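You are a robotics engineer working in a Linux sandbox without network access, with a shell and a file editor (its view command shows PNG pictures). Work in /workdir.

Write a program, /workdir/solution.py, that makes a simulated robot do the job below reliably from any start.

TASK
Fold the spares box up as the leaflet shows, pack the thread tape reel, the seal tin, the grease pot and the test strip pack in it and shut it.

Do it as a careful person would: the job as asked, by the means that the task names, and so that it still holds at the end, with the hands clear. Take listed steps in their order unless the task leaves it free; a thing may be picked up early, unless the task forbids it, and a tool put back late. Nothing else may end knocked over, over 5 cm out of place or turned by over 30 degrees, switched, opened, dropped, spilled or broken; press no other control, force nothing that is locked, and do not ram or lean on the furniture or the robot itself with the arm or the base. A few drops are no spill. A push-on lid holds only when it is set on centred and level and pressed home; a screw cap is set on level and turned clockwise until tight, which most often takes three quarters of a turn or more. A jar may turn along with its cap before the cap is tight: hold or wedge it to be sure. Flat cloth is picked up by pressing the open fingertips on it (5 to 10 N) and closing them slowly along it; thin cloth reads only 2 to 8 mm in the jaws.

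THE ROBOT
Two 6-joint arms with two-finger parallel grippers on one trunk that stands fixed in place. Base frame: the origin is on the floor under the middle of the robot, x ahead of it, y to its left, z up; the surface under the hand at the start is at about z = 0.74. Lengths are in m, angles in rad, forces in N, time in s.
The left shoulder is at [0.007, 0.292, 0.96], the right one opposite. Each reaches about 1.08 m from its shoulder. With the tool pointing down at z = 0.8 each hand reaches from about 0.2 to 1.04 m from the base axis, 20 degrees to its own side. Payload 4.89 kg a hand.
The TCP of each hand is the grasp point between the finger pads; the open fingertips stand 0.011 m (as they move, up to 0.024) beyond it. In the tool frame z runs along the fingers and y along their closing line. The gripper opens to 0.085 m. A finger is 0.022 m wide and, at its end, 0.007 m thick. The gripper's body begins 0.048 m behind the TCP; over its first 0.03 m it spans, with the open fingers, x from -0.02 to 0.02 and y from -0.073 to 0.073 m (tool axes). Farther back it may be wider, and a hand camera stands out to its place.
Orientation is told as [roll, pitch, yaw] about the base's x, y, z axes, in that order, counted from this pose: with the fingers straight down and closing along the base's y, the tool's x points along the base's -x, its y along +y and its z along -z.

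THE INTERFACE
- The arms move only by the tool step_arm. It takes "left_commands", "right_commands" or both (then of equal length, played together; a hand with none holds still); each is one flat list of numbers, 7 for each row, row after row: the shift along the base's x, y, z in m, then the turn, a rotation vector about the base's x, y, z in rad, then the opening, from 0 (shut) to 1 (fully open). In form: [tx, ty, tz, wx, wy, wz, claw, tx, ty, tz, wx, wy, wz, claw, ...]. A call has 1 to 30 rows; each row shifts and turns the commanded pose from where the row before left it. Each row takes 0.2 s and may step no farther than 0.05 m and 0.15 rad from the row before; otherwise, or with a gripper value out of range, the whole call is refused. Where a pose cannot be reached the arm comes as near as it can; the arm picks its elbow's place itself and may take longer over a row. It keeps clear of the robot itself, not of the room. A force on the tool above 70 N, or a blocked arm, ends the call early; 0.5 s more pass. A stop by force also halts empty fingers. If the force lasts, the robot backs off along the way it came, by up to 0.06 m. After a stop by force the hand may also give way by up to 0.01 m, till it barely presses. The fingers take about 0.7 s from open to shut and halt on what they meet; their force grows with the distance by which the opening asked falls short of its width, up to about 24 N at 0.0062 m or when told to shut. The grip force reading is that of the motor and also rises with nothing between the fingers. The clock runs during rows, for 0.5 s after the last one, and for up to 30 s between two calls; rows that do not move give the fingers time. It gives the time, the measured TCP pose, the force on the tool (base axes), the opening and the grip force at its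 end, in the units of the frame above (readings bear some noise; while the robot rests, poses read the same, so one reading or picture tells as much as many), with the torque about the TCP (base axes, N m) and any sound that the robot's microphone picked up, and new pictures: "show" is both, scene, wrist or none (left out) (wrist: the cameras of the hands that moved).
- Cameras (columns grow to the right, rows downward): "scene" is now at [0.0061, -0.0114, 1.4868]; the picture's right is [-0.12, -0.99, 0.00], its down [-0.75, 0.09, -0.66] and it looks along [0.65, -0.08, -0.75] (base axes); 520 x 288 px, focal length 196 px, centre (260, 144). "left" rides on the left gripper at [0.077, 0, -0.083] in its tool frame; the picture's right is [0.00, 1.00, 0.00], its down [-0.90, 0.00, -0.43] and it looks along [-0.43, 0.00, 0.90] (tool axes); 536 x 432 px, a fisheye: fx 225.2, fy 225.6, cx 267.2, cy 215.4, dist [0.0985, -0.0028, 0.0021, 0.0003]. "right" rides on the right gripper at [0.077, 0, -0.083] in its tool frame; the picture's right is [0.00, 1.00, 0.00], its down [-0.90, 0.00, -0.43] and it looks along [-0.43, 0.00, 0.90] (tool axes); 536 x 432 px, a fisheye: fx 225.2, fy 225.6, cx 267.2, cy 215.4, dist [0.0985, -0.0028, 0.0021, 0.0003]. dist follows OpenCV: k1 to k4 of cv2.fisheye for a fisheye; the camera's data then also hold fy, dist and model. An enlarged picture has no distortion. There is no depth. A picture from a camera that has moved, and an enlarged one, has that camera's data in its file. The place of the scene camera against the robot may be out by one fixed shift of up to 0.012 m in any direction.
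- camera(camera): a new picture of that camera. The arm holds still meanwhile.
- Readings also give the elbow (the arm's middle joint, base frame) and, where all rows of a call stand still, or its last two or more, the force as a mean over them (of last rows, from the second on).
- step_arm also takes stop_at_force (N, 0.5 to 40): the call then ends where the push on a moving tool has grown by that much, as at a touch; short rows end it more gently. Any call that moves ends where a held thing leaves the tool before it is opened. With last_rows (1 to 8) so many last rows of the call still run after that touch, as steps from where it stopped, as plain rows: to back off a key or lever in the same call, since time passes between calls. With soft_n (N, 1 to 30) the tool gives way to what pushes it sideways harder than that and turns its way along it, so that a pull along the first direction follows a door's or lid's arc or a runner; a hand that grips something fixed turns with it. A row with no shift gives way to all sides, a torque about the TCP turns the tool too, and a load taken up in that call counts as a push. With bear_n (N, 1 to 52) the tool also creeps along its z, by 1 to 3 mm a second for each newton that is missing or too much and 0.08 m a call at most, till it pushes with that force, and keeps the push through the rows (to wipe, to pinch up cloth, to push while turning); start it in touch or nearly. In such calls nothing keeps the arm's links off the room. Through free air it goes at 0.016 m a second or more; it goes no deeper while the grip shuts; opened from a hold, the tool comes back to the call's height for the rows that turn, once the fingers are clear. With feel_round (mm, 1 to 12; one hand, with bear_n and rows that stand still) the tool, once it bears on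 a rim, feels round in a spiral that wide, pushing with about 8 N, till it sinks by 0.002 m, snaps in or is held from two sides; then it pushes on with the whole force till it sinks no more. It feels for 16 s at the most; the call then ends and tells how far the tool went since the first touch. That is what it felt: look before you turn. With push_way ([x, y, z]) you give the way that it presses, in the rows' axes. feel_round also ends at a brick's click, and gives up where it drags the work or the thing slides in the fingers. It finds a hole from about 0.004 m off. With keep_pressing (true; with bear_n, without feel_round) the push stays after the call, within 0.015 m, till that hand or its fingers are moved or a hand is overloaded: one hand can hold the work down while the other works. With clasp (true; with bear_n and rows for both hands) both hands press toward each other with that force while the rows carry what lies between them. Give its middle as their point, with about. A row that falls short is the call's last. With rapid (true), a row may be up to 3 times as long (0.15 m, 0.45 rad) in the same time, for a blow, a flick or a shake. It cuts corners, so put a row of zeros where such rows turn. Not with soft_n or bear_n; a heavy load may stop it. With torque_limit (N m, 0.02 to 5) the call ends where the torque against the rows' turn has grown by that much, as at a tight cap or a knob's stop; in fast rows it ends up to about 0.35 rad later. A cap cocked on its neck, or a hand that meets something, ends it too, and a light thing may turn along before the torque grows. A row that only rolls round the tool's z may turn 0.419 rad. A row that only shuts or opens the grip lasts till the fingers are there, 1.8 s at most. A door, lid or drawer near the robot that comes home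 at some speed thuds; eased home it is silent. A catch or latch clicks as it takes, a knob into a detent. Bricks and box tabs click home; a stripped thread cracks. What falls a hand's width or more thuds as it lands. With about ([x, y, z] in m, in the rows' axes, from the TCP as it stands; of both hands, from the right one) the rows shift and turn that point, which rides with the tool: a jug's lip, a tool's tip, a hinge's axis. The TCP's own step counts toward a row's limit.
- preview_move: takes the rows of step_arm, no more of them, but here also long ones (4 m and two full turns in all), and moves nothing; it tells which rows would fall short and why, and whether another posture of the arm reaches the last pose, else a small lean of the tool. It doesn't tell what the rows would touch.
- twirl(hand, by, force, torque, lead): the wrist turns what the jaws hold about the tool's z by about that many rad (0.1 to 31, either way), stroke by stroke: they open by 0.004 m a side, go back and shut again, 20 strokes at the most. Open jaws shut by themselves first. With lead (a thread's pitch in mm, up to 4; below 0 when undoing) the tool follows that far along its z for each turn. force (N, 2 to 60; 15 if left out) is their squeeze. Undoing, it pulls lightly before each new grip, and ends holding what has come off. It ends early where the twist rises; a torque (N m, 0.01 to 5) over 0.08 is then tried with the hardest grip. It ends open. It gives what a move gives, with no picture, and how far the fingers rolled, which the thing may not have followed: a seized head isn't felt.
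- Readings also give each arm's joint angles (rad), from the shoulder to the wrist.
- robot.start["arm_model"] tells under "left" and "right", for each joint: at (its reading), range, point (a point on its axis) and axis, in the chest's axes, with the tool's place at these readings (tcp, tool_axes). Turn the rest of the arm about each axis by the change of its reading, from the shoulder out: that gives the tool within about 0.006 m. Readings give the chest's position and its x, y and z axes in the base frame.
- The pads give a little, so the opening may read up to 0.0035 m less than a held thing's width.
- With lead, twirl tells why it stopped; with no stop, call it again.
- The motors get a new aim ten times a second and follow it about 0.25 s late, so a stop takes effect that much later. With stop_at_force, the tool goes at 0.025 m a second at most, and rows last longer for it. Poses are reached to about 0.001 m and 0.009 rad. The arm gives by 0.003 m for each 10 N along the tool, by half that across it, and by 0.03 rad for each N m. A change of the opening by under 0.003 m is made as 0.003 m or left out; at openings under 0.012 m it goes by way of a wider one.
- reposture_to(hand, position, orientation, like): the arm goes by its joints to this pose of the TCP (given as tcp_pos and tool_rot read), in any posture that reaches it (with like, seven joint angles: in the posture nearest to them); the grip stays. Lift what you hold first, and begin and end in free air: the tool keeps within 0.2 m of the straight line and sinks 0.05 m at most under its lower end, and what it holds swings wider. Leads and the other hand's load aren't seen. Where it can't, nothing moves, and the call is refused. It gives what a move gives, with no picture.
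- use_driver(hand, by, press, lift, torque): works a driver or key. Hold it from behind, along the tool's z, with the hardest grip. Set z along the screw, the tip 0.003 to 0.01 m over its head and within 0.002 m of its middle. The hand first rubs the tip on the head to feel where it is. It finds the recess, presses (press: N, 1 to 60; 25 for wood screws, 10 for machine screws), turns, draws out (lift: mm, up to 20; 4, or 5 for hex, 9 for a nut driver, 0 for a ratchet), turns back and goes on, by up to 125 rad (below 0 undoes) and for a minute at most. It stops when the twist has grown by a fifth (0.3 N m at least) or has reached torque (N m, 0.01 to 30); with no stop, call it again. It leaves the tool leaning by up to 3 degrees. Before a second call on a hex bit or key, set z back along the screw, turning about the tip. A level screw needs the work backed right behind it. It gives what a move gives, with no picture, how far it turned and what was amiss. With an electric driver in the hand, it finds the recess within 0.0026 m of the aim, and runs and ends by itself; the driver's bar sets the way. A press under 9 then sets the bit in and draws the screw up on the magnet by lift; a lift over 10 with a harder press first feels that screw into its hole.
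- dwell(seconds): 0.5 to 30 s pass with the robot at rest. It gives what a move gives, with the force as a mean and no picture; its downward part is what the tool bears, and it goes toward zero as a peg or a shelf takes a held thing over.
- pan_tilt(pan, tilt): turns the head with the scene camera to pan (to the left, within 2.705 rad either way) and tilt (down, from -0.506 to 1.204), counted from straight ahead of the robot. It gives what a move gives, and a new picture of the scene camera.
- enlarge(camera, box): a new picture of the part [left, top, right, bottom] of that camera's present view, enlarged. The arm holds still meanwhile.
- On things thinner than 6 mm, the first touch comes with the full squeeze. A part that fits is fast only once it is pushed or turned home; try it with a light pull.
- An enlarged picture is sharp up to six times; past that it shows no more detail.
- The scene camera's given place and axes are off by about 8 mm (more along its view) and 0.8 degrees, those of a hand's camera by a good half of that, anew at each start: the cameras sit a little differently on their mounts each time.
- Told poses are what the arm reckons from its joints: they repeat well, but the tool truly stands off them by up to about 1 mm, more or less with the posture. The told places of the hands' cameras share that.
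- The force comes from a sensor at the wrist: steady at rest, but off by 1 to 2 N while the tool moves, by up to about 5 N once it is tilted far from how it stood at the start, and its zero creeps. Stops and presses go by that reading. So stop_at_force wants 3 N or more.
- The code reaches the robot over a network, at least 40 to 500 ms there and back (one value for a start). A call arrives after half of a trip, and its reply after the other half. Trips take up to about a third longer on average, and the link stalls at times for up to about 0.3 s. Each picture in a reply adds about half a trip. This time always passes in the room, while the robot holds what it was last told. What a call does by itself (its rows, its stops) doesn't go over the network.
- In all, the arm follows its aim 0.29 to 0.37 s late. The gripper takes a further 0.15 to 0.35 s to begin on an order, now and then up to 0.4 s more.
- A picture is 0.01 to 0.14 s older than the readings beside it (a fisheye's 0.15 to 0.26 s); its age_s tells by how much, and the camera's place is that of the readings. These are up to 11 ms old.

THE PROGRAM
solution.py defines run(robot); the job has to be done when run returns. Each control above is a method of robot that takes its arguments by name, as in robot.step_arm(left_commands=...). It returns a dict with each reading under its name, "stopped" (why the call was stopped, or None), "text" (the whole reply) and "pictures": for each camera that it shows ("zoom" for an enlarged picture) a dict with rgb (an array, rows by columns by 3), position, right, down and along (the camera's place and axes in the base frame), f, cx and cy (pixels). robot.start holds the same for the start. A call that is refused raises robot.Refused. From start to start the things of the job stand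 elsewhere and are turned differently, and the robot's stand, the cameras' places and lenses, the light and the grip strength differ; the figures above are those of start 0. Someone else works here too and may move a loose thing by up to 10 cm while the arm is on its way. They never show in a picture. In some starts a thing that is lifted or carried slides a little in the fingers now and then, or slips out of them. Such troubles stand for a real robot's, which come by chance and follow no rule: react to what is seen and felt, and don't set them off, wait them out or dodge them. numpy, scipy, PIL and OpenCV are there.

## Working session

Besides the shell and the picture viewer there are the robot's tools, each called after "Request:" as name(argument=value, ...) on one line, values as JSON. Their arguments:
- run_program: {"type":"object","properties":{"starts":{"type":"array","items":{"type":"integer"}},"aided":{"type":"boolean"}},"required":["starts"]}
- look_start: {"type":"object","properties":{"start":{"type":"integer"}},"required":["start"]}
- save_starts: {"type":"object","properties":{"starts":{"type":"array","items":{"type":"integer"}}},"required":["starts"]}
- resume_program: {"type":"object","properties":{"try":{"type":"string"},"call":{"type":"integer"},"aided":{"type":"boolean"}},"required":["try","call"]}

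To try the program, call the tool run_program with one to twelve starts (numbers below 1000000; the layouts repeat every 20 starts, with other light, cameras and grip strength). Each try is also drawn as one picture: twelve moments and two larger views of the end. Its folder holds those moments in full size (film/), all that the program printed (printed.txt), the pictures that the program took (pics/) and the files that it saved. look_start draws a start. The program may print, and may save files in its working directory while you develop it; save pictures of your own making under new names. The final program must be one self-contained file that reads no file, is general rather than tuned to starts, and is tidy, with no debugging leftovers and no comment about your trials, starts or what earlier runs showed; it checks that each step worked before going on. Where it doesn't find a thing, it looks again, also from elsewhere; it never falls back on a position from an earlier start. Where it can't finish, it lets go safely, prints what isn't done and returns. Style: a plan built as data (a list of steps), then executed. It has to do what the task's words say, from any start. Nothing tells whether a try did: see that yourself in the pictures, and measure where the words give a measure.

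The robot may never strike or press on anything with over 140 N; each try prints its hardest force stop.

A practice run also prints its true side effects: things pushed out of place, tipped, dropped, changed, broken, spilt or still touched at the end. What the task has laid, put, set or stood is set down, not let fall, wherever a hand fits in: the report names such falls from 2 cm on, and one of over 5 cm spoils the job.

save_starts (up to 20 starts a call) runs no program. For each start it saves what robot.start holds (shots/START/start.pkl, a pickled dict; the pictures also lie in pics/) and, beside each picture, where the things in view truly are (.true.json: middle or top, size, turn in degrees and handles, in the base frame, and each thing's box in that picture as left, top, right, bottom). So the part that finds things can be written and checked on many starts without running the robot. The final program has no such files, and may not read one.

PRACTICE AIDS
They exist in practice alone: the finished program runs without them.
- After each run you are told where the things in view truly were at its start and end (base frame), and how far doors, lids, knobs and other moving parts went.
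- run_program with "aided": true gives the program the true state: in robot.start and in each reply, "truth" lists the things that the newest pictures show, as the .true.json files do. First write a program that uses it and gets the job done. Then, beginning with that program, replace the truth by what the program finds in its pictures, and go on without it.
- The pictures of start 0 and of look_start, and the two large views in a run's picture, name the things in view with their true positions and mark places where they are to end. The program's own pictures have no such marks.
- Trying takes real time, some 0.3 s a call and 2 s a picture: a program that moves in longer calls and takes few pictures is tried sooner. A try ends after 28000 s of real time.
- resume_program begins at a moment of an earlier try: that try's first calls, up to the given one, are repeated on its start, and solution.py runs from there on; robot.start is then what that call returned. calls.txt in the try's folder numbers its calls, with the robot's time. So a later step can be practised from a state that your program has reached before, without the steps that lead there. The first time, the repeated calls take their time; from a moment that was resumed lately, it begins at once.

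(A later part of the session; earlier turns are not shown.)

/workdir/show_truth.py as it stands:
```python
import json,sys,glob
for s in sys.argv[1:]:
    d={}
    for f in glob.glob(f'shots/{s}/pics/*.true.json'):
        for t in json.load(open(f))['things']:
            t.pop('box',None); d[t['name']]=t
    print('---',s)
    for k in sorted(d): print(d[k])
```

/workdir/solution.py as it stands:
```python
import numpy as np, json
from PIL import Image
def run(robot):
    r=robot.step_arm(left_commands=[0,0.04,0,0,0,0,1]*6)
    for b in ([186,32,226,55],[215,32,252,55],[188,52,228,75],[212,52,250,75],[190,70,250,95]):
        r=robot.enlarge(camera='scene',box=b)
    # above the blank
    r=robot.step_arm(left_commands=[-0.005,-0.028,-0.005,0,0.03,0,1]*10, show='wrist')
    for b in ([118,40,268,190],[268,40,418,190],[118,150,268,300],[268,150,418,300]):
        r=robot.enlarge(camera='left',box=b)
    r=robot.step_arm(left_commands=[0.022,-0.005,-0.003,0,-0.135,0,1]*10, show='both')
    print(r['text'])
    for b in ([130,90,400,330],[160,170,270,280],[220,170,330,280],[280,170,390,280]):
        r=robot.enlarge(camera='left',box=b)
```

Request:
run_program(starts=[10], aided=true)

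```text
start 10: the program ran to its end; ended at 11 s after 16 calls; force stops 0; side effects: none; picture: runs/003_start10/film.png
truly, at the start (base frame, m): spares box middle [0.501, 0.083, 0.741], turned -59.0 degrees; thread tape reel middle [0.645, -0.332, 0.752], turned 97.0 degrees; spares box inside top [0.503, 0.084, 0.743], turned -59.0 degrees; seal tin middle [0.634, -0.238, 0.753], turned 97.0 degrees; grease pot middle [0.546, -0.344, 0.753], turned 97.0 degrees; test strip pack middle [0.53, -0.25, 0.752], turned 97.0 degrees; goods tray middle [0.57, -0.291, 0.745], turned 97.0 degrees; spares box back wall middle [0.583, 0.132, 0.741], turned to -0.0 degrees (shut 90.0, open 0.0); spares box lid middle [0.661, 0.178, 0.741], turned to 0.0 degrees (shut 90.0, open 0.0); spares box right back ear middle [0.636, 0.041, 0.741], turned to 0.0 degrees (shut 90.0, open 0.0); spares box right lid wing middle [0.711, 0.098, 0.741], turned to 0.0 degrees (shut 90.0, open 0.0); spares box left back ear middle [0.529, 0.222, 0.741], turned to 0.0 degrees (shut 90.0, open 0.0); spares box left lid wing middle [0.615, 0.261, 0.741], turned to 0.0 degrees (shut 90.0, open 0.0); spares box lid flap middle [0.734, 0.221, 0.741], turned to 0.0 degrees (shut 90.0, open 0.0); spares box right side middle [0.555, -0.007, 0.741], turned to -0.0 degrees (shut 90.0, open 0.0); spares box left side middle [0.448, 0.174, 0.741], turned to 0.0 degrees (shut 90.0, open 0.0)
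truly, at the end (base frame, m): spares box middle [0.501, 0.083, 0.741], turned -59.0 degrees; thread tape reel middle [0.645, -0.332, 0.752], turned 97.0 degrees; spares box inside top [0.503, 0.084, 0.743], turned -59.0 degrees; seal tin middle [0.634, -0.238, 0.753], turned 97.0 degrees; grease pot middle [0.546, -0.344, 0.753], turned 97.0 degrees; test strip pack middle [0.53, -0.25, 0.752], turned 97.0 degrees; box leaflet middle [0.982, 0.051, 0.873], turned -96.0 degrees; spares box right lid wing middle [0.711, 0.098, 0.741], turned to 0.0 degrees (shut 90.0, open 0.0); goods tray middle [0.57, -0.291, 0.745], turned 97.0 degrees; spares box right back ear middle [0.636, 0.041, 0.741], turned to 0.0 degrees (shut 90.0, open 0.0); spares box lid flap middle [0.734, 0.221, 0.741], turned to 0.0 degrees (shut 90.0, open 0.0); spares box lid middle [0.661, 0.178, 0.741], turned to 0.0 degrees (shut 90.0, open 0.0); spares box back wall middle [0.583, 0.132, 0.741], turned to -0.0 degrees (shut 90.0, open 0.0); spares box right side middle [0.555, -0.007, 0.741], turned to -0.0 degrees (shut 90.0, open 0.0); spares box left lid wing middle [0.615, 0.261, 0.741], turned to 0.0 degrees (shut 90.0, open 0.0); spares box left back ear middle [0.529, 0.222, 0.741], turned to 0.0 degrees (shut 90.0, open 0.0)
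truly, parts that move: spares box back wall turns from 90 (shut) to 0 (open) degrees: -0 at the start, -0 to -0 on the way, -0 at the end; spares box lid turns from 90 (shut) to 0 (open) degrees: 0 at the start, 0 to 0 on the way, 0 at the end; spares box right back ear turns from 90 (shut) to 0 (open) degrees: 0 at the start, 0 to 0 on the way, 0 at the end; spares box right lid wing turns from 90 (shut) to 0 (open) degrees: 0 at the start, 0 to 0 on the way, 0 at the end; spares box left back ear turns from 90 (shut) to 0 (open) degrees: 0 at the start, 0 to 0 on the way, 0 at the end; spares box left lid wing turns from 90 (shut) to 0 (open) degrees: 0 at the start, 0 to 0 on the way, 0 at the end; spares box lid flap turns from 90 (shut) to 0 (open) degrees: 0 at the start, 0 to 0 on the way, 0 at the end; spares box right side turns from 90 (shut) to 0 (open) degrees: -0 at the start, -0 to -0 on the way, -0 at the end
t: 9.6
left_tcp_pos: [0.7871, 0.0477, 0.9959]
left_tool_rot: [-0.001, -1.046, 0.0]
left_contact_force: [-0.1, 3.8, 1.3]
left_torque: [-0.24, 0.17, -0.51]
left_opening: 0.0851
left_grip_force: 0.0
left_joint angles: [0.41, 0.693, 0.0, 1.585, 3.285, 1.922, 0.215]
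left_elbow: [0.306, 0.305, 1.287]
right_tcp_pos: [0.4755, -0.3968, 0.9941]
right_tool_rot: [0.0, -0.004, -0.003]
right_contact_force: [0.0, -0.4, -0.5]
right_torque: [0.08, 0.01, 0.0]
right_opening: 0.0851
right_grip_force: 0.1
right_joint angles: [-0.272, -0.169, 0.0, 2.114, 1.946, 1.571, -0.269]
right_elbow: [-0.007, -0.394, 1.3789]
left joints allow a turn about the tool's z of: [3.142, -2.793]
chest position: [0.0002, -0.0002, 0.96]
chest axes: [[1.0, 0.0, -0.0001], [0.0, 1.0, 0.0001], [0.0001, -0.0001, 1.0]]
head pan, tilt: [-0.15, 0.946]
```

```bash
cd /workdir; ls runs/003_start10/pics/*.png; cat > mont.py <<'E'
import sys
from PIL import Image
# usage: mont.py out cols scale files...
out,cols,sc=sys.argv[1],int(sys.argv[2]),float(sys.argv[3])
ims=[Image.open(f).convert('RGB') for f in sys.argv[4:]]
ims=[i.resize((int(i.width*sc),int(i.height*sc)),Image.LANCZOS) for i in ims]
w=max(i.width for i in ims);h=max(i.height for i in ims)
M=Image.new('RGB',(w*cols,h*((len(ims)+cols-1)//cols)))
for k,i in enumerate(ims): M.paste(i,(w*(k%cols),h*(k//cols)))
M.save(out)
E
P=runs/003_start10/pics; python3 mont.py v/leaf.png 2 1.5 $P/002_zoom.png $P/003_zoom.png $P/004_zoom.png $P/005_zoom.png $P/006_zoom.png
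```

```text
runs/003_start10/pics/000_left.png
runs/003_start10/pics/000_right.png
runs/003_start10/pics/000_scene.png
runs/003_start10/pics/002_zoom.png
runs/003_start10/pics/003_zoom.png
runs/003_start10/pics/004_zoom.png
runs/003_start10/pics/005_zoom.png
runs/003_start10/pics/006_zoom.png
runs/003_start10/pics/007_left.png
runs/003_start10/pics/009_zoom.png
runs/003_start10/pics/010_zoom.png
runs/003_start10/pics/011_zoom.png
runs/003_start10/pics/012_zoom.png
runs/003_start10/pics/013_left.png
runs/003_start10/pics/013_scene.png
runs/003_start10/pics/014_zoom.png
runs/003_start10/pics/015_zoom.png
runs/003_start10/pics/016_zoom.png
runs/003_start10/pics/017_zoom.png
```

View /workdir/v/leaf.png

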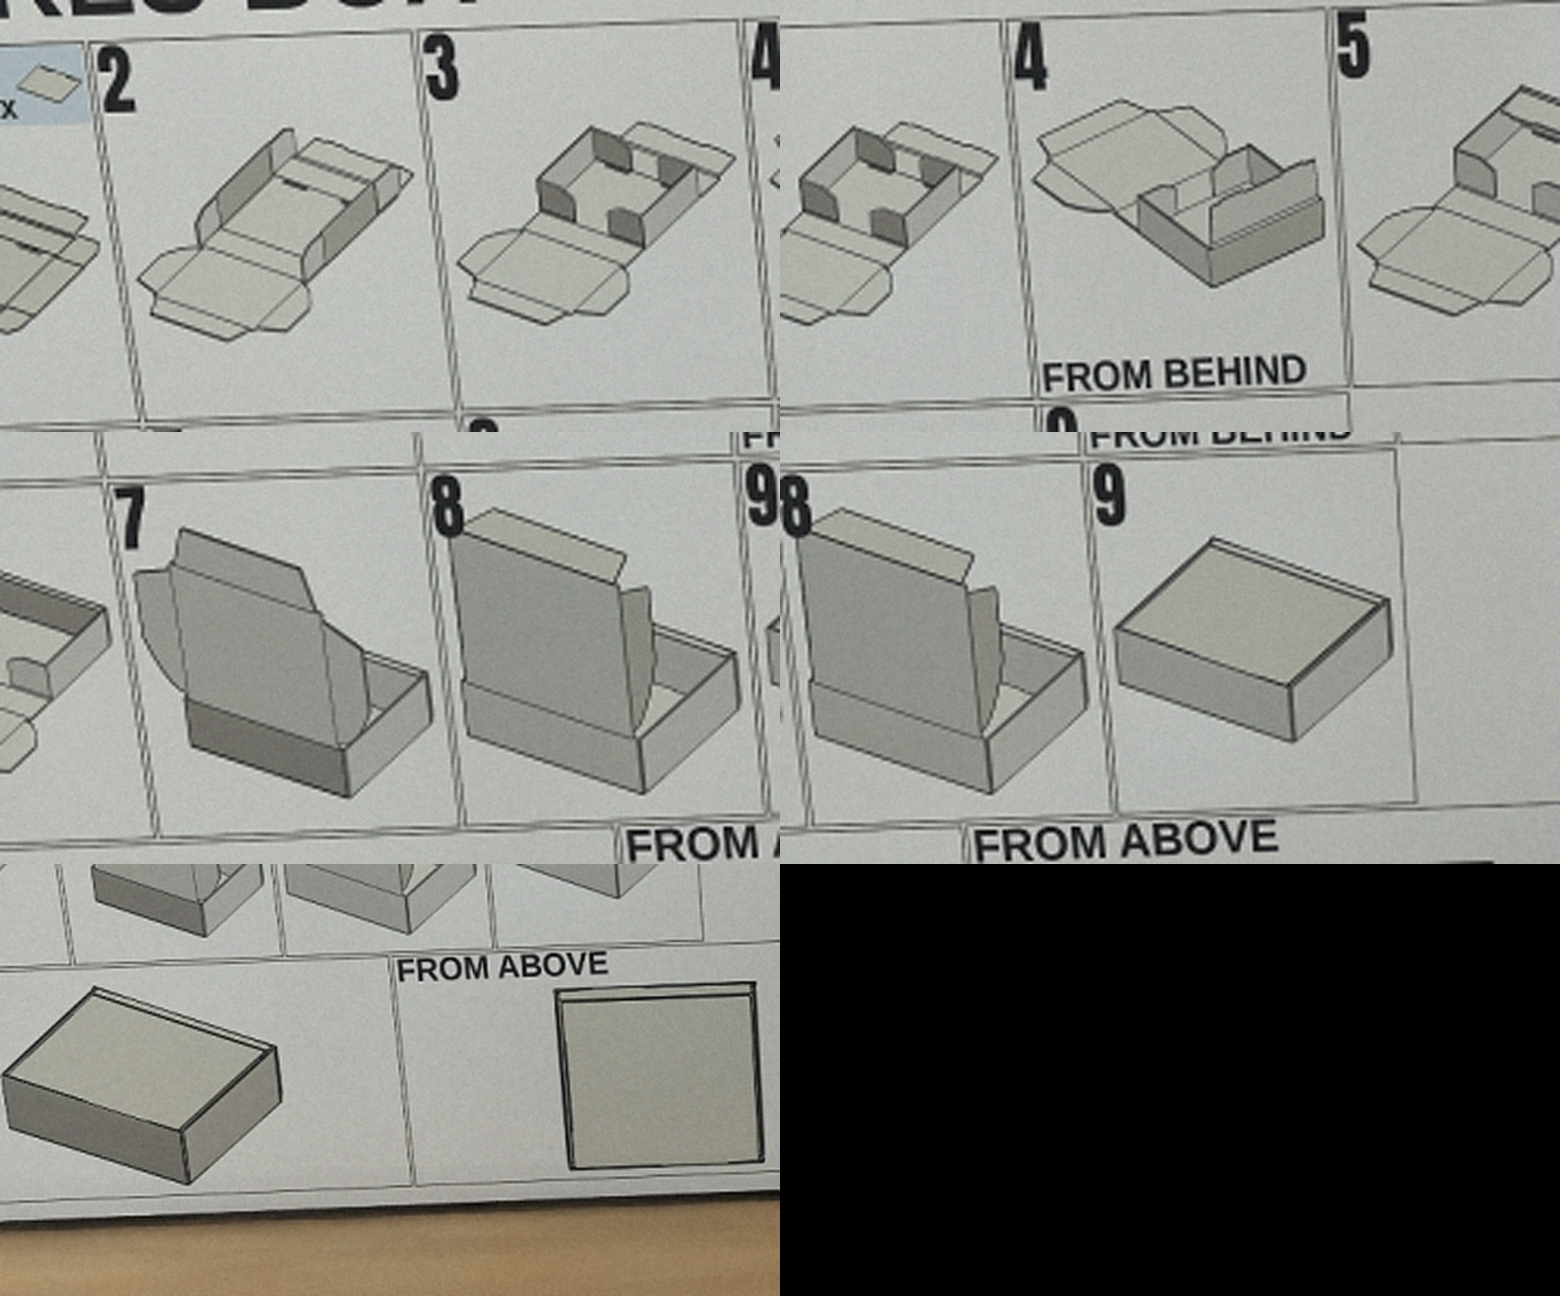

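```bash
cd /workdir
cat > vis.py <<'E'
import numpy as np, json, cv2
from PIL import Image
def load(p):
    c=json.load(open(p+'.json')); c={k:(np.array(v) if isinstance(v,list) else v) for k,v in c.items()}
    c['rgb']=np.array(Image.open(p+'.png').convert('RGB')); return c
def project(c,P):
    d=np.asarray(P,float)-c['position']
    x,y,z=d@c['right'],d@c['down'],d@c['along']
    if c.get('model')=='fisheye':
        r=np.hypot(x,y)+1e-12; th=np.arctan2(r,z); k=c['dist']
        td=th*(1+k[0]*th**2+k[1]*th**4+k[2]*th**6+k[3]*th**8)
        return np.stack([c['cx']+c['f']*td*x/r,c['cy']+c.get('fy',c['f'])*td*y/r],-1)
    return np.stack([c['cx']+c['f']*x/z,c['cy']+c.get('fy',c['f'])*y/z],-1)
def ortho(c,o,yaw,xr,yr,res,z):
    xs=np.arange(xr[0],xr[1],res); ys=np.arange(yr[1],yr[0],-res)
    X,Y=np.meshgrid(xs,ys); cs,sn=np.cos(yaw),np.sin(yaw)
    P=np.stack([o[0]+cs*X-sn*Y,o[1]+sn*X+cs*Y,np.full_like(X,z)],-1)
    uv=project(c,P).astype(np.float32)
    return cv2.remap(c['rgb'],uv[...,0],uv[...,1],cv2.INTER_CUBIC)
E
python3 - <<'E'
from vis import *
import glob
# true pivots in the box frame, averaged over starts
acc={}
for s in range(20):
    d={}
    for f in glob.glob(f'shots/{s}/pics/*.true.json'):
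        for t in json.load(open(f))['things']: d[t['name']]=t
    b=d['spares box']; o=np.array(b['centre'][:2]); y=np.radians(b['yaw'])
    R=np.array([[np.cos(y),np.sin(y)],[-np.sin(y),np.cos(y)]])
    for k,t in d.items():
        if 'pivot' in t:
            acc.setdefault(k,[]).append(np.r_[R@(np.array(t['pivot'][:2])-o),R@(np.array(t['centre'][:2])-o),R@(np.array(t.get('handles',[t['centre']])[0][:2])-o)])
for k in sorted(acc): print(k,len(acc[k]),np.round(np.mean(acc[k],0)*1000,1))
ims=[ortho(load(f'runs/003_start10/pics/{n:03d}_zoom'),[0.501,0.083],np.radians(-59.2),(-.15,.15),(-.2,.32),0.0004,0.743) for n in (9,10,11,12)]
o=ortho(load('runs/003_start10/pics/007_left'),[0.501,0.083],np.radians(-59.2),(-.15,.15),(-.2,.32),0.0004,0.743)
for i in ims:
    m=cv2.erode((i.sum(2)>0).astype(np.uint8),np.ones((7,7)))>0; o[m]=i[m]
o2=ortho(load('shots/0/pics/000_left'),[0.702,0.008],np.radians(-17),(-.15,.15),(-.2,.32),0.0004,0.743)
Image.fromarray(np.hstack([o,o2])).save('v/ortho.png')
E
```

```text
spares box back wall 20 [ 0.  71.6  0.1 95.2  0.1 95.2]
spares box front wall 17 [  0.1 -71.7   0.  -95.2   0.  -95.2]
spares box inner wall 12 [ 3.000e-01 -1.253e+02  3.000e-01 -1.487e+02  1.000e-01 -1.637e+02]
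spares box left back ear 19 [-105.8   68.1 -104.8   94.7  -95.4  114.8]
spares box left front ear 13 [-105.5  -68.1 -104.9  -97.4  -95.3 -120.3]
spares box left lid wing 14 [ -76.9  185.3  -94.5  188.4 -107.9  199. ]
spares box left side 20 [ -81.4    0.  -105.     0.  -105.     0. ]
spares box lid 12 [-1.000e-01  1.187e+02  0.000e+00  1.854e+02  0.000e+00  1.854e+02]
spares box lid flap 3 [  0.6 251.9   0.9 270.9   0.8 282.7]
spares box right back ear 10 [106.   67.9 105.4  94.4 101.  114.3]
spares box right front ear 9 [ 106.1  -68.2  105.2  -97.4  101.  -120. ]
spares box right lid wing 8 [ 77.5 185.3  95.2 188.  108.4 198.8]
spares box right side 16 [ 8.150e+01 -0.000e+00  1.052e+02 -1.000e-01  1.052e+02 -1.000e-01]
spares box wall top 13 [   0.3 -118.6    0.4 -122.2    0.4 -122.2]
```

View /workdir/v/ortho.png

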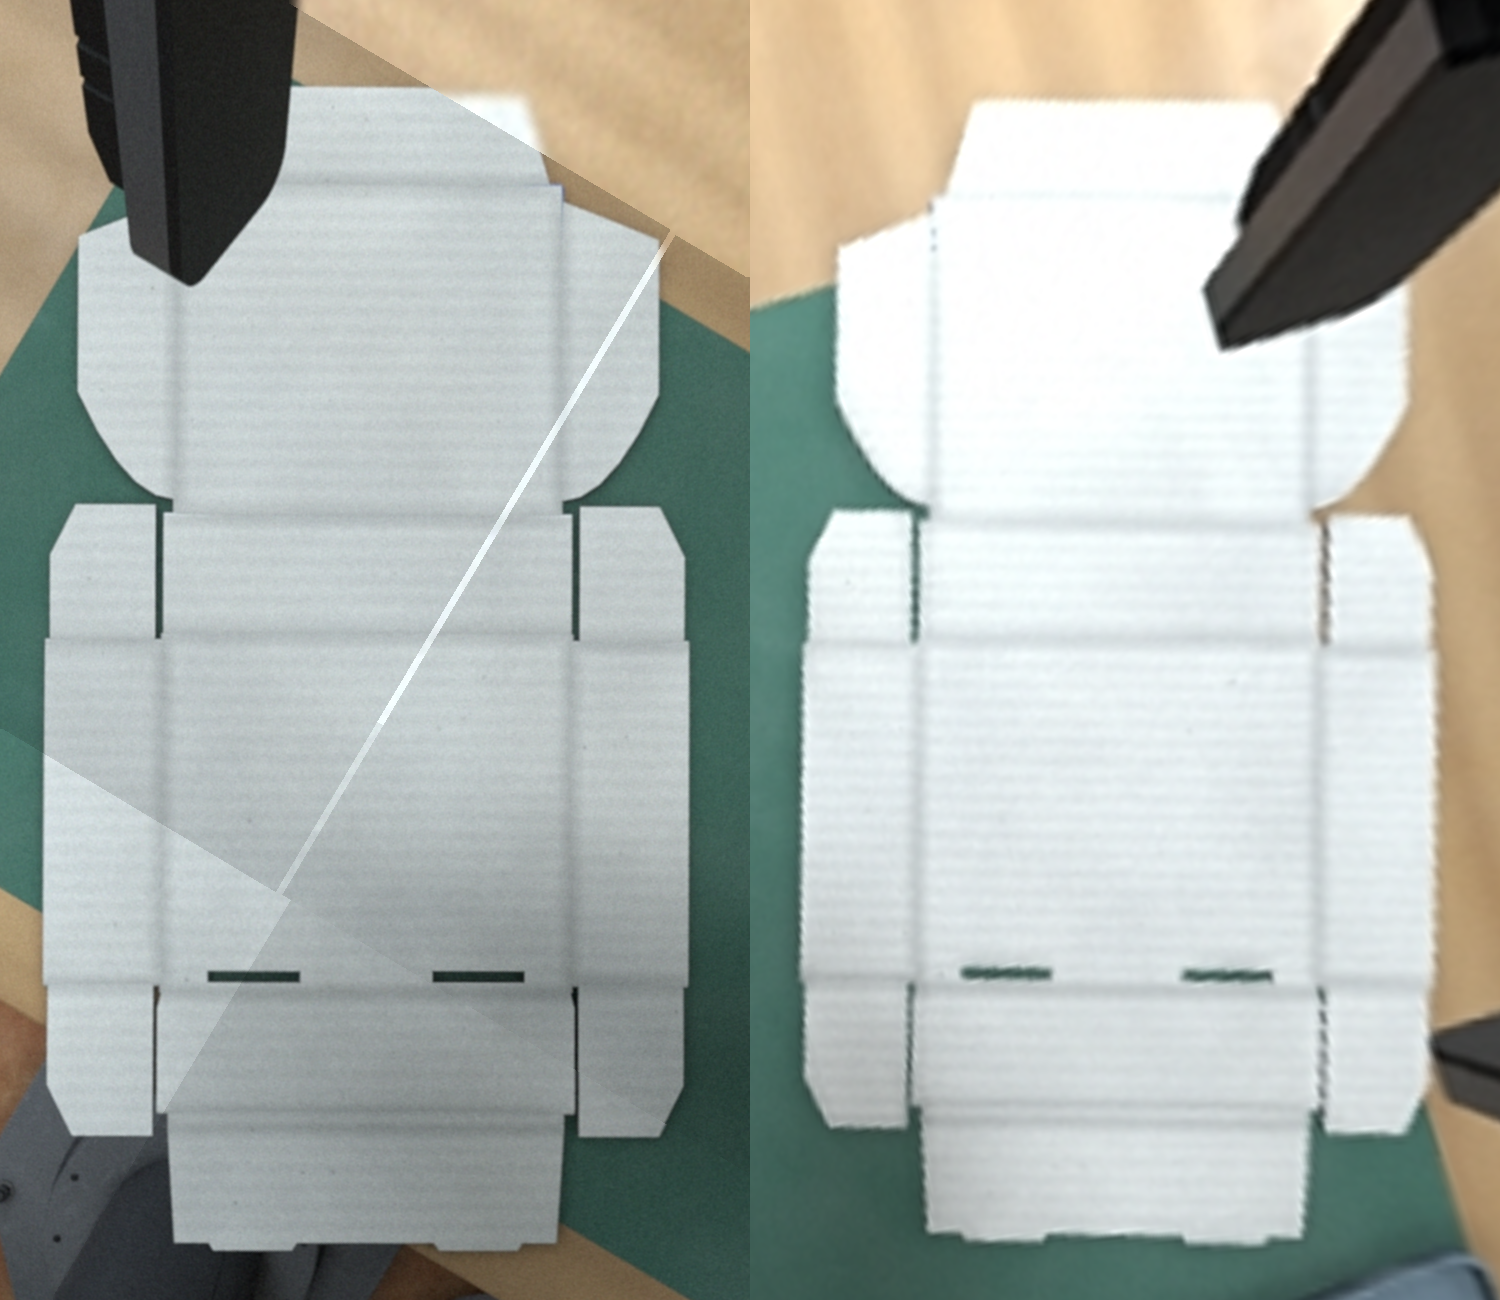

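```bash
cd /workdir
cat > xlib.py <<'E'
import numpy as np, cv2
from scipy.spatial.transform import Rotation as Rot
from PIL import Image
R0=np.diag([-1.,1.,-1.])
rad=np.radians
def rz(a): return Rot.from_rotvec([0,0,rad(a)]).as_matrix()
def rx(a): return Rot.from_rotvec([rad(a),0,0]).as_matrix()
def ry(a): return Rot.from_rotvec([0,rad(a),0]).as_matrix()
TIP=0.024
SHORT={'left side':'LS','right side':'RS','left front ear':'LFE','right front ear':'RFE','left back ear':'LBE','right back ear':'RBE','front wall':'FW','wall top':'WT','inner wall':'IW','back wall':'BW','lid':'LID','left lid wing':'LW','right lid wing':'RW','lid flap':'FL'}
class X:
    """experiment rig: poses are given for the shut fingertip centre, in the box frame, mm"""
    def __init__(s,robot):
        s.rb=robot; s.r=robot.start; s.p={}; s.R={}; s.g={}
        for h in ('left','right'): s.sync(h); s.g[h]=min(1,s.r[h+'_opening']/0.085) if s.r[h+'_opening']>0.004 else 0
        s.o=np.array([0.6,0,0.74]); s.B=np.eye(3); s.things={}
    def sync(s,h):
        s.p[h],s.R[h]=s.meas(h)
    def meas(s,h):
        return np.array(s.r[h+'_tcp_pos']),Rot.from_euler('xyz',s.r[h+'_tool_rot']).as_matrix()@R0
    def frame(s,x,y,yaw): s.o=np.array([x,y,0.74]); s.B=rz(yaw); s.yaw=yaw
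    def true_frame(s):
        T={t['name']:t for t in s.r['truth']}
        b=T['spares box']; s.frame(b['centre'][0],b['centre'][1],b['yaw'])
    def W(s,p,R,g=0):
        Rw=s.B@R@R0
        return s.o+s.B@np.array(p,float)/1000-Rw[:,2]*TIP,Rw,g
    def tip(s,h,cmd=False):
        p,R=(s.p[h],s.R[h]) if cmd else s.meas(h)
        return s.B.T@(p+R[:,2]*TIP-s.o)*1000
    def ori(s,h): return s.B.T@s.R[h]@R0
    def go(s,left=None,right=None,v=200,w=40,hold=0,**kw):
        P={h:[s.W(*q) for q in path] for h,path in (('left',left),('right',right)) if path}
        n=max(len(q) for q in P.values()); rows={h:[] for h in P}
        cur={h:(s.p[h],s.R[h],s.g[h]) for h in P}
        for i in range(n):
            tg={h:P[h][min(i,len(P[h])-1)] for h in P}
            rv={h:Rot.from_matrix(tg[h][1]@cur[h][1].T).as_rotvec() for h in P}
            k=max(1,*[int(np.ceil(max(np.linalg.norm(tg[h][0]-cur[h][0])/(v*0.0002),np.linalg.norm(rv[h])/(rad(w)*0.2))-1e-6)) for h in P])
            for h in P:
                p0,Ra,g0=cur[h]; t0=p0+Ra[:,2]*TIP; t1=tg[h][0]+tg[h][1][:,2]*TIP; last=p0
                for j in range(1,k+1):
                    Rj=Rot.from_rotvec(rv[h]*j/k).as_matrix()@Ra
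                    pj=t0+(t1-t0)*j/k-Rj[:,2]*TIP
                    rows[h].append([*(pj-last),*(rv[h]/k),tg[h][2]]); last=pj
            cur=tg
        for h in P: rows[h]+=[[0]*6+[cur[h][2]]]*hold
        m=len(next(iter(rows.values())))
        for a in range(0,m,30):
            s.r=s.rb.step_arm(**{h+'_commands':[float(x) for r in rows[h][a:a+30] for x in r] for h in P},**kw)
            s.extra()
            if s.r['stopped']: break
        for h in P:
            s.p[h],s.R[h],s.g[h]=cur[h]
            if s.r['stopped'] or 'bear_n' in kw or 'soft_n' in kw: s.sync(h)
        return s.r['stopped']
    def extra(s):
        for l in s.r['text'].split('\n'):
            if not l.startswith(('t:','left_','right_','chest','head','left joints','right joints')): print('   |',l[:200])
    def st(s,tag='',pic=None,hands=('left','right')):
        if pic:
            for c in pic.split(','):
                r=s.zoom() if c=='z' else s.rb.camera(camera=c)
                s.r['truth']=r.get('truth',[])+([] if c==pic.split(',')[0] else s.r['truth'])
        o=f"{tag} t{s.r['t']:.0f}"
        for h in hands:
            o+=f" {h[0].upper()}{np.round(s.tip(h),1).tolist()} F{np.round(s.B.T@s.r[h+'_contact_force'],1).tolist()}".replace(', ',',')
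        T={t['name']:t for t in s.r.get('truth',[])}; s.things.update(T)
        for k,n in SHORT.items():
            t=T.get('spares box '+k)
            if t and abs(t['now'])>0.4: o+=f" {n}={t['now']:.0f}"
        if 'spares box' in T:
            b=T['spares box']; o+=f" box{np.round(s.B.T@(np.array(b['centre'])-s.o)*1000).astype(int).tolist()} {b['yaw']-s.yaw:.0f} tilt{b['tilt']}".replace(', ',',')
        print(o)
    def zoom(s,c=(0,30,20),half=0.25):
        cam=s.scene=getattr(s,'scene',None) or s.rb.start['pictures'].get('scene') or s.rb.camera(camera='scene')['pictures']['scene']
        d=s.o+s.B@np.array(c)/1000-cam['position']; z=d@cam['along']
        u=cam['cx']+cam['f']*(d@cam['right'])/z; v=cam['cy']+cam['f']*(d@cam['down'])/z; a=cam['f']*half/z
        return s.rb.enlarge(camera='scene',box=[int(u-a),int(v-a*.55),int(u+a),int(v+a*.55)])
E
cat > mk.sh <<'E'
#!/bin/sh
cat xlib.py "$@" > solution.py; python3 -m py_compile solution.py
E
chmod +x mk.sh
cat > e1.py <<'E'
def run(robot):
    x=X(robot); x.true_frame()
    D=rz(90)   # fingers close along box x, camera toward the front
    RH=ry(30)@D
    x.go(left=[((-150,0,150),D,0)],right=[((150,0,200),RH,0)])
    x.go(left=[((-142,0,15),D,0)],right=[((50,0,15),RH,0)],hold=2); x.st('above')
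    x.go(right=[((50,0,0),RH,0)],v=8,stop_at_force=5); x.st('touchR')
    x.go(right=[(x.tip('right',True)-[0,0,3],RH,0)],hold=3); x.st('press')
    x.go(left=[((-142,0,-5),D,0)],v=8,stop_at_force=3); x.st('touchL')
    x.go(left=[(x.tip('left',True),D,0)],hold=3); x.st('rest')
    z=x.tip('left',True)[2]+0.8
    x.go(left=[((-140,0,z),D,0)],hold=3); x.st('up','z')
    for xx in (-137,-136,-135,-134):
        x.go(left=[((xx,0,z),D,0)],hold=3); x.st('in')
    for a in (5,10,20,30,45,60,75,90):
        r=46
        x.go(left=[((-81.5-7-r*np.cos(rad(a))-1.5*np.sin(rad(a)),0,z+(r-8)*np.sin(rad(a))),D,0)],v=30,hold=3); x.st(f'a{a}','z' if a in(10,45,90) else None)
    x.go(left=[((-140,0,40),D,0)],hold=3); x.st('released','z')
    x.r=robot.dwell(seconds=10); x.st('10s','z')
    for xx,zz in ((-88,35),(-78,33),(-68,28),(-58,22)):
        x.go(left=[((-125,0,zz-5),D,0),((xx,0,zz),D,0)] ,v=50,hold=3); x.st(f'push{xx}','z')
        x.go(left=[((-130,0,zz),D,0)],v=50,hold=3); x.st('released','z')
    x.r=robot.dwell(seconds=20); x.st('20s','z')
E
./mk.sh e1.py
```

```text
(no output)
```

Request:
run_program(starts=[2], aided=true)

```text
start 2: the program ran to its end; ended at 106 s after 45 calls; force stops 0; side effects: sb box is still touched; picture: runs/004_start2/film.png
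truly, at the start (base frame, m): spares box middle [0.604, -0.03, 0.741], turned -102.0 degrees; thread tape reel middle [0.752, -0.375, 0.752], turned 89.0 degrees; spares box inside top [0.605, -0.031, 0.743], turned -102.0 degrees; seal tin middle [0.754, -0.28, 0.753], turned 89.0 degrees; grease pot middle [0.652, -0.373, 0.753], turned 89.0 degrees; test strip pack middle [0.649, -0.278, 0.752], turned 89.0 degrees; spares box front wall middle [0.511, -0.01, 0.741], turned to -0.0 degrees (shut 90.0, open 0.0); spares box left front ear middle [0.53, 0.093, 0.741], turned to -0.0 degrees (shut 90.0, open 0.0); spares box left side middle [0.626, 0.072, 0.741], turned to -0.0 degrees (shut 90.0, open 0.0); spares box wall top middle [0.484, -0.005, 0.741], turned to -0.0 degrees (shut 90.0, open 0.0); spares box inner wall middle [0.458, 0.001, 0.741], turned to 0.0 degrees (shut 90.0, open 0.0); spares box back wall middle [0.697, -0.05, 0.741], turned to -0.0 degrees (shut 90.0, open 0.0); spares box right front ear middle [0.487, -0.113, 0.741], turned to -0.0 degrees (shut 90.0, open 0.0); spares box left back ear middle [0.718, 0.052, 0.741], turned to 0.0 degrees (shut 90.0, open 0.0); spares box right side middle [0.582, -0.133, 0.741], turned to -0.0 degrees (shut 90.0, open 0.0); goods tray middle [0.683, -0.324, 0.745], turned 89.0 degrees
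truly, at the end (base frame, m): spares box middle [0.604, -0.03, 0.741], turned -102.0 degrees; thread tape reel middle [0.752, -0.375, 0.752], turned 89.0 degrees; spares box inside top [0.605, -0.031, 0.743], turned -102.0 degrees; seal tin middle [0.754, -0.28, 0.753], turned 89.0 degrees; grease pot middle [0.652, -0.373, 0.753], turned 89.0 degrees; test strip pack middle [0.649, -0.278, 0.752], turned 89.0 degrees; spares box right side middle [0.582, -0.133, 0.741], turned to 0.0 degrees (shut 90.0, open 0.0); spares box left side middle [0.626, 0.072, 0.741], turned to -0.0 degrees (shut 90.0, open 0.0); spares box right back ear middle [0.674, -0.153, 0.741], turned to 0.0 degrees (shut 90.0, open 0.0); spares box left back ear middle [0.718, 0.052, 0.741], turned to 0.0 degrees (shut 90.0, open 0.0); spares box left front ear middle [0.53, 0.093, 0.741], turned to -0.0 degrees (shut 90.0, open 0.0); spares box right front ear middle [0.487, -0.113, 0.741], turned to -0.0 degrees (shut 90.0, open 0.0); spares box back wall middle [0.697, -0.05, 0.741], turned to 0.0 degrees (shut 90.0, open 0.0); spares box front wall middle [0.511, -0.011, 0.741], turned to -0.0 degrees (shut 90.0, open 0.0); spares box wall top middle [0.484, -0.005, 0.741], turned to -0.0 degrees (shut 90.0, open 0.0); spares box inner wall middle [0.458, 0.001, 0.741], turned to 0.0 degrees (shut 90.0, open 0.0)
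truly, parts that move: spares box front wall turns from 90 (shut) to 0 (open) degrees: -0 at the start, -0 to -0 on the way, -0 at the end; spares box left front ear turns from 90 (shut) to 0 (open) degrees: -0 at the start, -0 to -0 on the way, -0 at the end; spares box left side turns from 90 (shut) to 0 (open) degrees: -0 at the start, -0 to -0 on the way, -0 at the end; spares box wall top turns from 90 (shut) to 0 (open) degrees: -0 at the start, -0 to -0 on the way, -0 at the end; spares box inner wall turns from 90 (shut) to 0 (open) degrees: 0 at the start, 0 to 0 on the way, 0 at the end; spares box back wall turns from 90 (shut) to 0 (open) degrees: -0 at the start, -0 to -0 on the way, 0 at the end; spares box right front ear turns from 90 (shut) to 0 (open) degrees: -0 at the start, -0 to -0 on the way, -0 at the end; spares box left back ear turns from 90 (shut) to 0 (open) degrees: 0 at the start, 0 to 0 on the way, 0 at the end
.1] F[0.3,0.5,-0.9] R[50.2,-0.0,4.7] F[-1.6,0.2,2.3] box[0,0,1] 0 tilt0
rest t15 L[-141.4,-0.6,-0.1] F[0.4,0.4,-1.0] R[50.3,-0.0,4.6] F[-1.8,-0.1,2.2] box[0,0,1] 0 tilt0
up t16 L[-140.2,0.4,0.9] F[0.3,0.9,-0.8] R[50.4,-0.0,4.6] F[-1.5,-0.0,2.2] box[0,0,1] 0 tilt0
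in t19 L[-137.2,0.4,0.8] F[-0.2,0.3,-0.8] R[50.4,-0.0,4.6] F[-1.8,-0.4,1.9] box[0,0,1] 0 tilt0
in t21 L[-136.2,0.5,0.8] F[0.2,1.0,-0.3] R[50.4,-0.0,4.6] F[-1.6,-0.0,2.1] box[0,0,1] 0 tilt0
in t22 L[-135.4,0.3,0.8] F[-0.2,0.7,-0.5] R[50.4,-0.0,4.6] F[-1.7,0.0,2.4] box[0,0,1] 0 tilt0
in t24 L[-134.4,0.3,0.8] F[-0.2,1.0,-0.1] R[50.4,-0.0,4.6] F[-1.5,-0.2,2.3] box[0,0,1] 0 tilt0
a5 t26 L[-134.1,0.5,4.0] F[0.3,0.9,-0.8] R[50.4,-0.0,4.6] F[-1.4,0.0,2.2] box[0,0,1] 0 tilt0
a10 t28 L[-134.3,0.1,7.0] F[0.3,0.2,-1.2] R[50.4,-0.0,4.6] F[-1.5,-0.1,2.4] box[0,0,1] 0 tilt0
a20 t30 L[-132.2,0.4,13.5] F[0.2,0.6,-0.4] R[50.4,-0.0,4.6] F[-1.1,0.1,2.3] box[0,0,1] 0 tilt0
a30 t32 L[-129.4,0.3,19.9] F[0.2,0.6,-0.9] R[50.4,-0.0,4.6] F[-1.3,-0.4,2.3] box[0,0,1] 0 tilt0
a45 t35 L[-122.4,0.3,27.5] F[0.1,0.5,-0.8] R[50.4,-0.0,4.6] F[-1.2,0.0,2.5] box[0,0,1] 0 tilt0
a60 t37 L[-113.4,0.3,33.5] F[0.3,0.1,-0.9] R[50.4,-0.0,4.6] F[-1.2,0.0,2.2] box[0,0,1] 0 tilt0
a75 t39 L[-102.5,0.8,37.5] F[0.1,0.1,-0.8] R[50.4,-0.0,4.6] F[-1.0,-0.4,2.3] box[0,0,1] 0 tilt0
a90 t41 L[-90.2,0.5,38.1] F[0.1,0.8,-0.8] R[50.4,-0.0,4.6] F[-1.7,0.2,2.4] box[0,0,1] 0 tilt0
released t44 L[-140.5,0.6,39.5] F[0.7,0.2,0.0] R[50.5,-0.1,4.7] F[0.0,-0.1,2.2] box[0,0,1] 0 tilt0
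10s t55 L[-140.4,0.6,39.5] F[0.7,0.4,-0.2] R[50.4,-0.0,4.7] F[-0.4,-0.5,2.2] box[0,0,1] 0 tilt0
push-88 t59 L[-88.4,0.8,34.6] F[-0.0,0.1,-0.6] R[50.4,-0.0,4.6] F[-1.1,-0.1,2.4] box[0,0,1] 0 tilt0
released t62 L[-130.2,-0.1,34.8] F[0.8,0.8,-0.5] R[50.5,-0.1,4.7] F[-1.0,-0.2,2.3] box[0,0,1] 0 tilt0
push-78 t65 L[-78.2,0.0,32.3] F[0.4,0.3,-1.0] R[50.5,-0.1,4.6] F[-0.9,-0.3,2.5] box[0,0,1] 0 tilt0
released t69 L[-130.6,0.5,32.7] F[0.5,1.0,-0.5] R[50.5,-0.1,4.7] F[-0.9,-0.4,2.4] box[0,0,1] 0 tilt0
push-68 t73 L[-68.4,0.3,27.4] F[-0.0,1.0,-0.2] R[50.5,-0.1,4.6] F[-0.8,-0.1,2.2] box[0,0,1] 0 tilt0
released t76 L[-130.8,-0.4,27.5] F[0.9,0.6,-0.1] R[50.5,-0.1,4.6] F[-0.8,-0.4,2.1] box[0,0,1] 0 tilt0
push-58 t80 L[-58.6,-0.4,21.3] F[0.4,0.4,-0.5] R[50.5,-0.1,4.6] F[-1.0,-0.2,2.3] box[0,0,1] 0 tilt0
released t84 L[-130.7,-0.6,21.4] F[0.9,1.0,-0.5] R[50.5,-0.1,4.6] F[-1.0,-0.1,2.2] box[0,0,1] 0 tilt0
20s t105 L[-130.7,-0.6,21.3] F[0.7,1.0,-0.3] R[50.5,-0.1,4.6] F[-0.8,-0.3,1.9] box[0,0,1] 0 tilt0
```

```bash
cd /workdir; head -8 runs/004_start2/printed.txt; ls runs/004_start2/pics/*.png | head -6; cd runs/004_start2/pics; python3 ../../../mont.py ../../../v/a.png 2 1 $(ls *zoom.png | head -2)
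```

```text
above t5 L[-141.7,-0.1,14.9] F[0.5,0.5,0.0] R[50.2,-0.2,15.2] F[-1.1,-0.3,0.4] box[0,0,1] 0 tilt0
   | stopped in row 10 (right hand): the force on the tool changed by as much as was asked; the commanded pose now lies on the row's line, as far along as the tool got
touchR t8 L[-141.6,-0.1,15.0] F[0.1,0.8,0.1] R[50.3,-0.0,4.8] F[-1.9,-0.4,2.0] box[0,0,1] 0 tilt0
press t10 L[-141.6,-0.2,15.1] F[0.3,0.7,0.2] R[50.3,-0.0,4.2] F[-1.1,-1.2,7.1] box[0,0,1] 0 tilt0
   | stopped in row 12 (left hand): the force on the tool changed by as much as was asked; the commanded pose now lies on the row's line, as far along as the tool got
touchL t13 L[-141.4,-0.6,-0.1] F[0.3,0.5,-0.9] R[50.2,-0.0,4.7] F[-1.6,0.2,2.3] box[0,0,1] 0 tilt0
rest t15 L[-141.4,-0.6,-0.1] F[0.4,0.4,-1.0] R[50.3,-0.0,4.6] F[-1.8,-0.1,2.2] box[0,0,1] 0 tilt0
up t16 L[-140.2,0.4,0.9] F[0.3,0.9,-0.8] R[50.4,-0.0,4.6] F[-1.5,-0.0,2.2] box[0,0,1] 0 tilt0
runs/004_start2/pics/000_left.png
runs/004_start2/pics/000_right.png
runs/004_start2/pics/000_scene.png
runs/004_start2/pics/010_zoom.png
runs/004_start2/pics/019_zoom.png
runs/004_start2/pics/024_zoom.png
```

View /workdir/v/a.png

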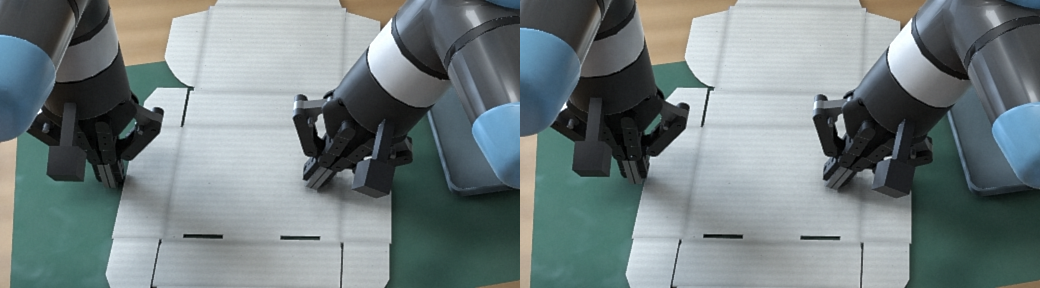

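```bash
cd /workdir; cat > e1.py <<'E'
def run(robot):
    x=X(robot); x.true_frame()
    D=rz(90)   # fingers close along box x, camera toward the front
    RH=ry(30)@D; L=('left',)
    x.go(left=[((-150,0,150),D,0)],right=[((150,0,200),RH,0)])
    x.go(left=[((-110,0,10),D,0)],right=[((50,0,7),RH,0)],hold=2); x.st('above')
    x.go(right=[((50,0,7),RH,0)],hold=5,bear_n=15,keep_pressing=True); x.st('press')
    for xx in (-110,-142):
        x.go(left=[((xx,0,8),D,0)])
        for z in (2,1,0,-1,-2):
            x.go(left=[((xx,0,z),D,0)],v=20,hold=3); x.st(f'z{z}',hands=L)
        x.go(left=[((xx,0,8),D,0)])
    z=-0.5
    x.go(left=[((-140,0,z),D,0)],v=20,hold=3); x.st('up','left',hands=L)
    for xx in (-136,-135,-134,-133,-132,-131):
        x.go(left=[((xx,0,z),D,0)],hold=3); x.st(f'in{xx}',hands=L)
        if (x.B.T@x.r['left_contact_force'])[0]<-6: break
    robot.enlarge(camera='left',box=[220,240,320,340])
    for a in (5,10,20,30,45,60,75,90):
        r=46
        x.go(left=[((xx+r-r*np.cos(rad(a))-1.5*np.sin(rad(a)),0,z+(r-4)*np.sin(rad(a))),D,0)],v=30,hold=3); x.st(f'a{a}','z' if a in(10,45,90) else None,hands=L)
    x.go(left=[((-140,0,40),D,0)],hold=3); x.st('released','z')
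E
./mk.sh e1.py
```

```text
(no output)
```

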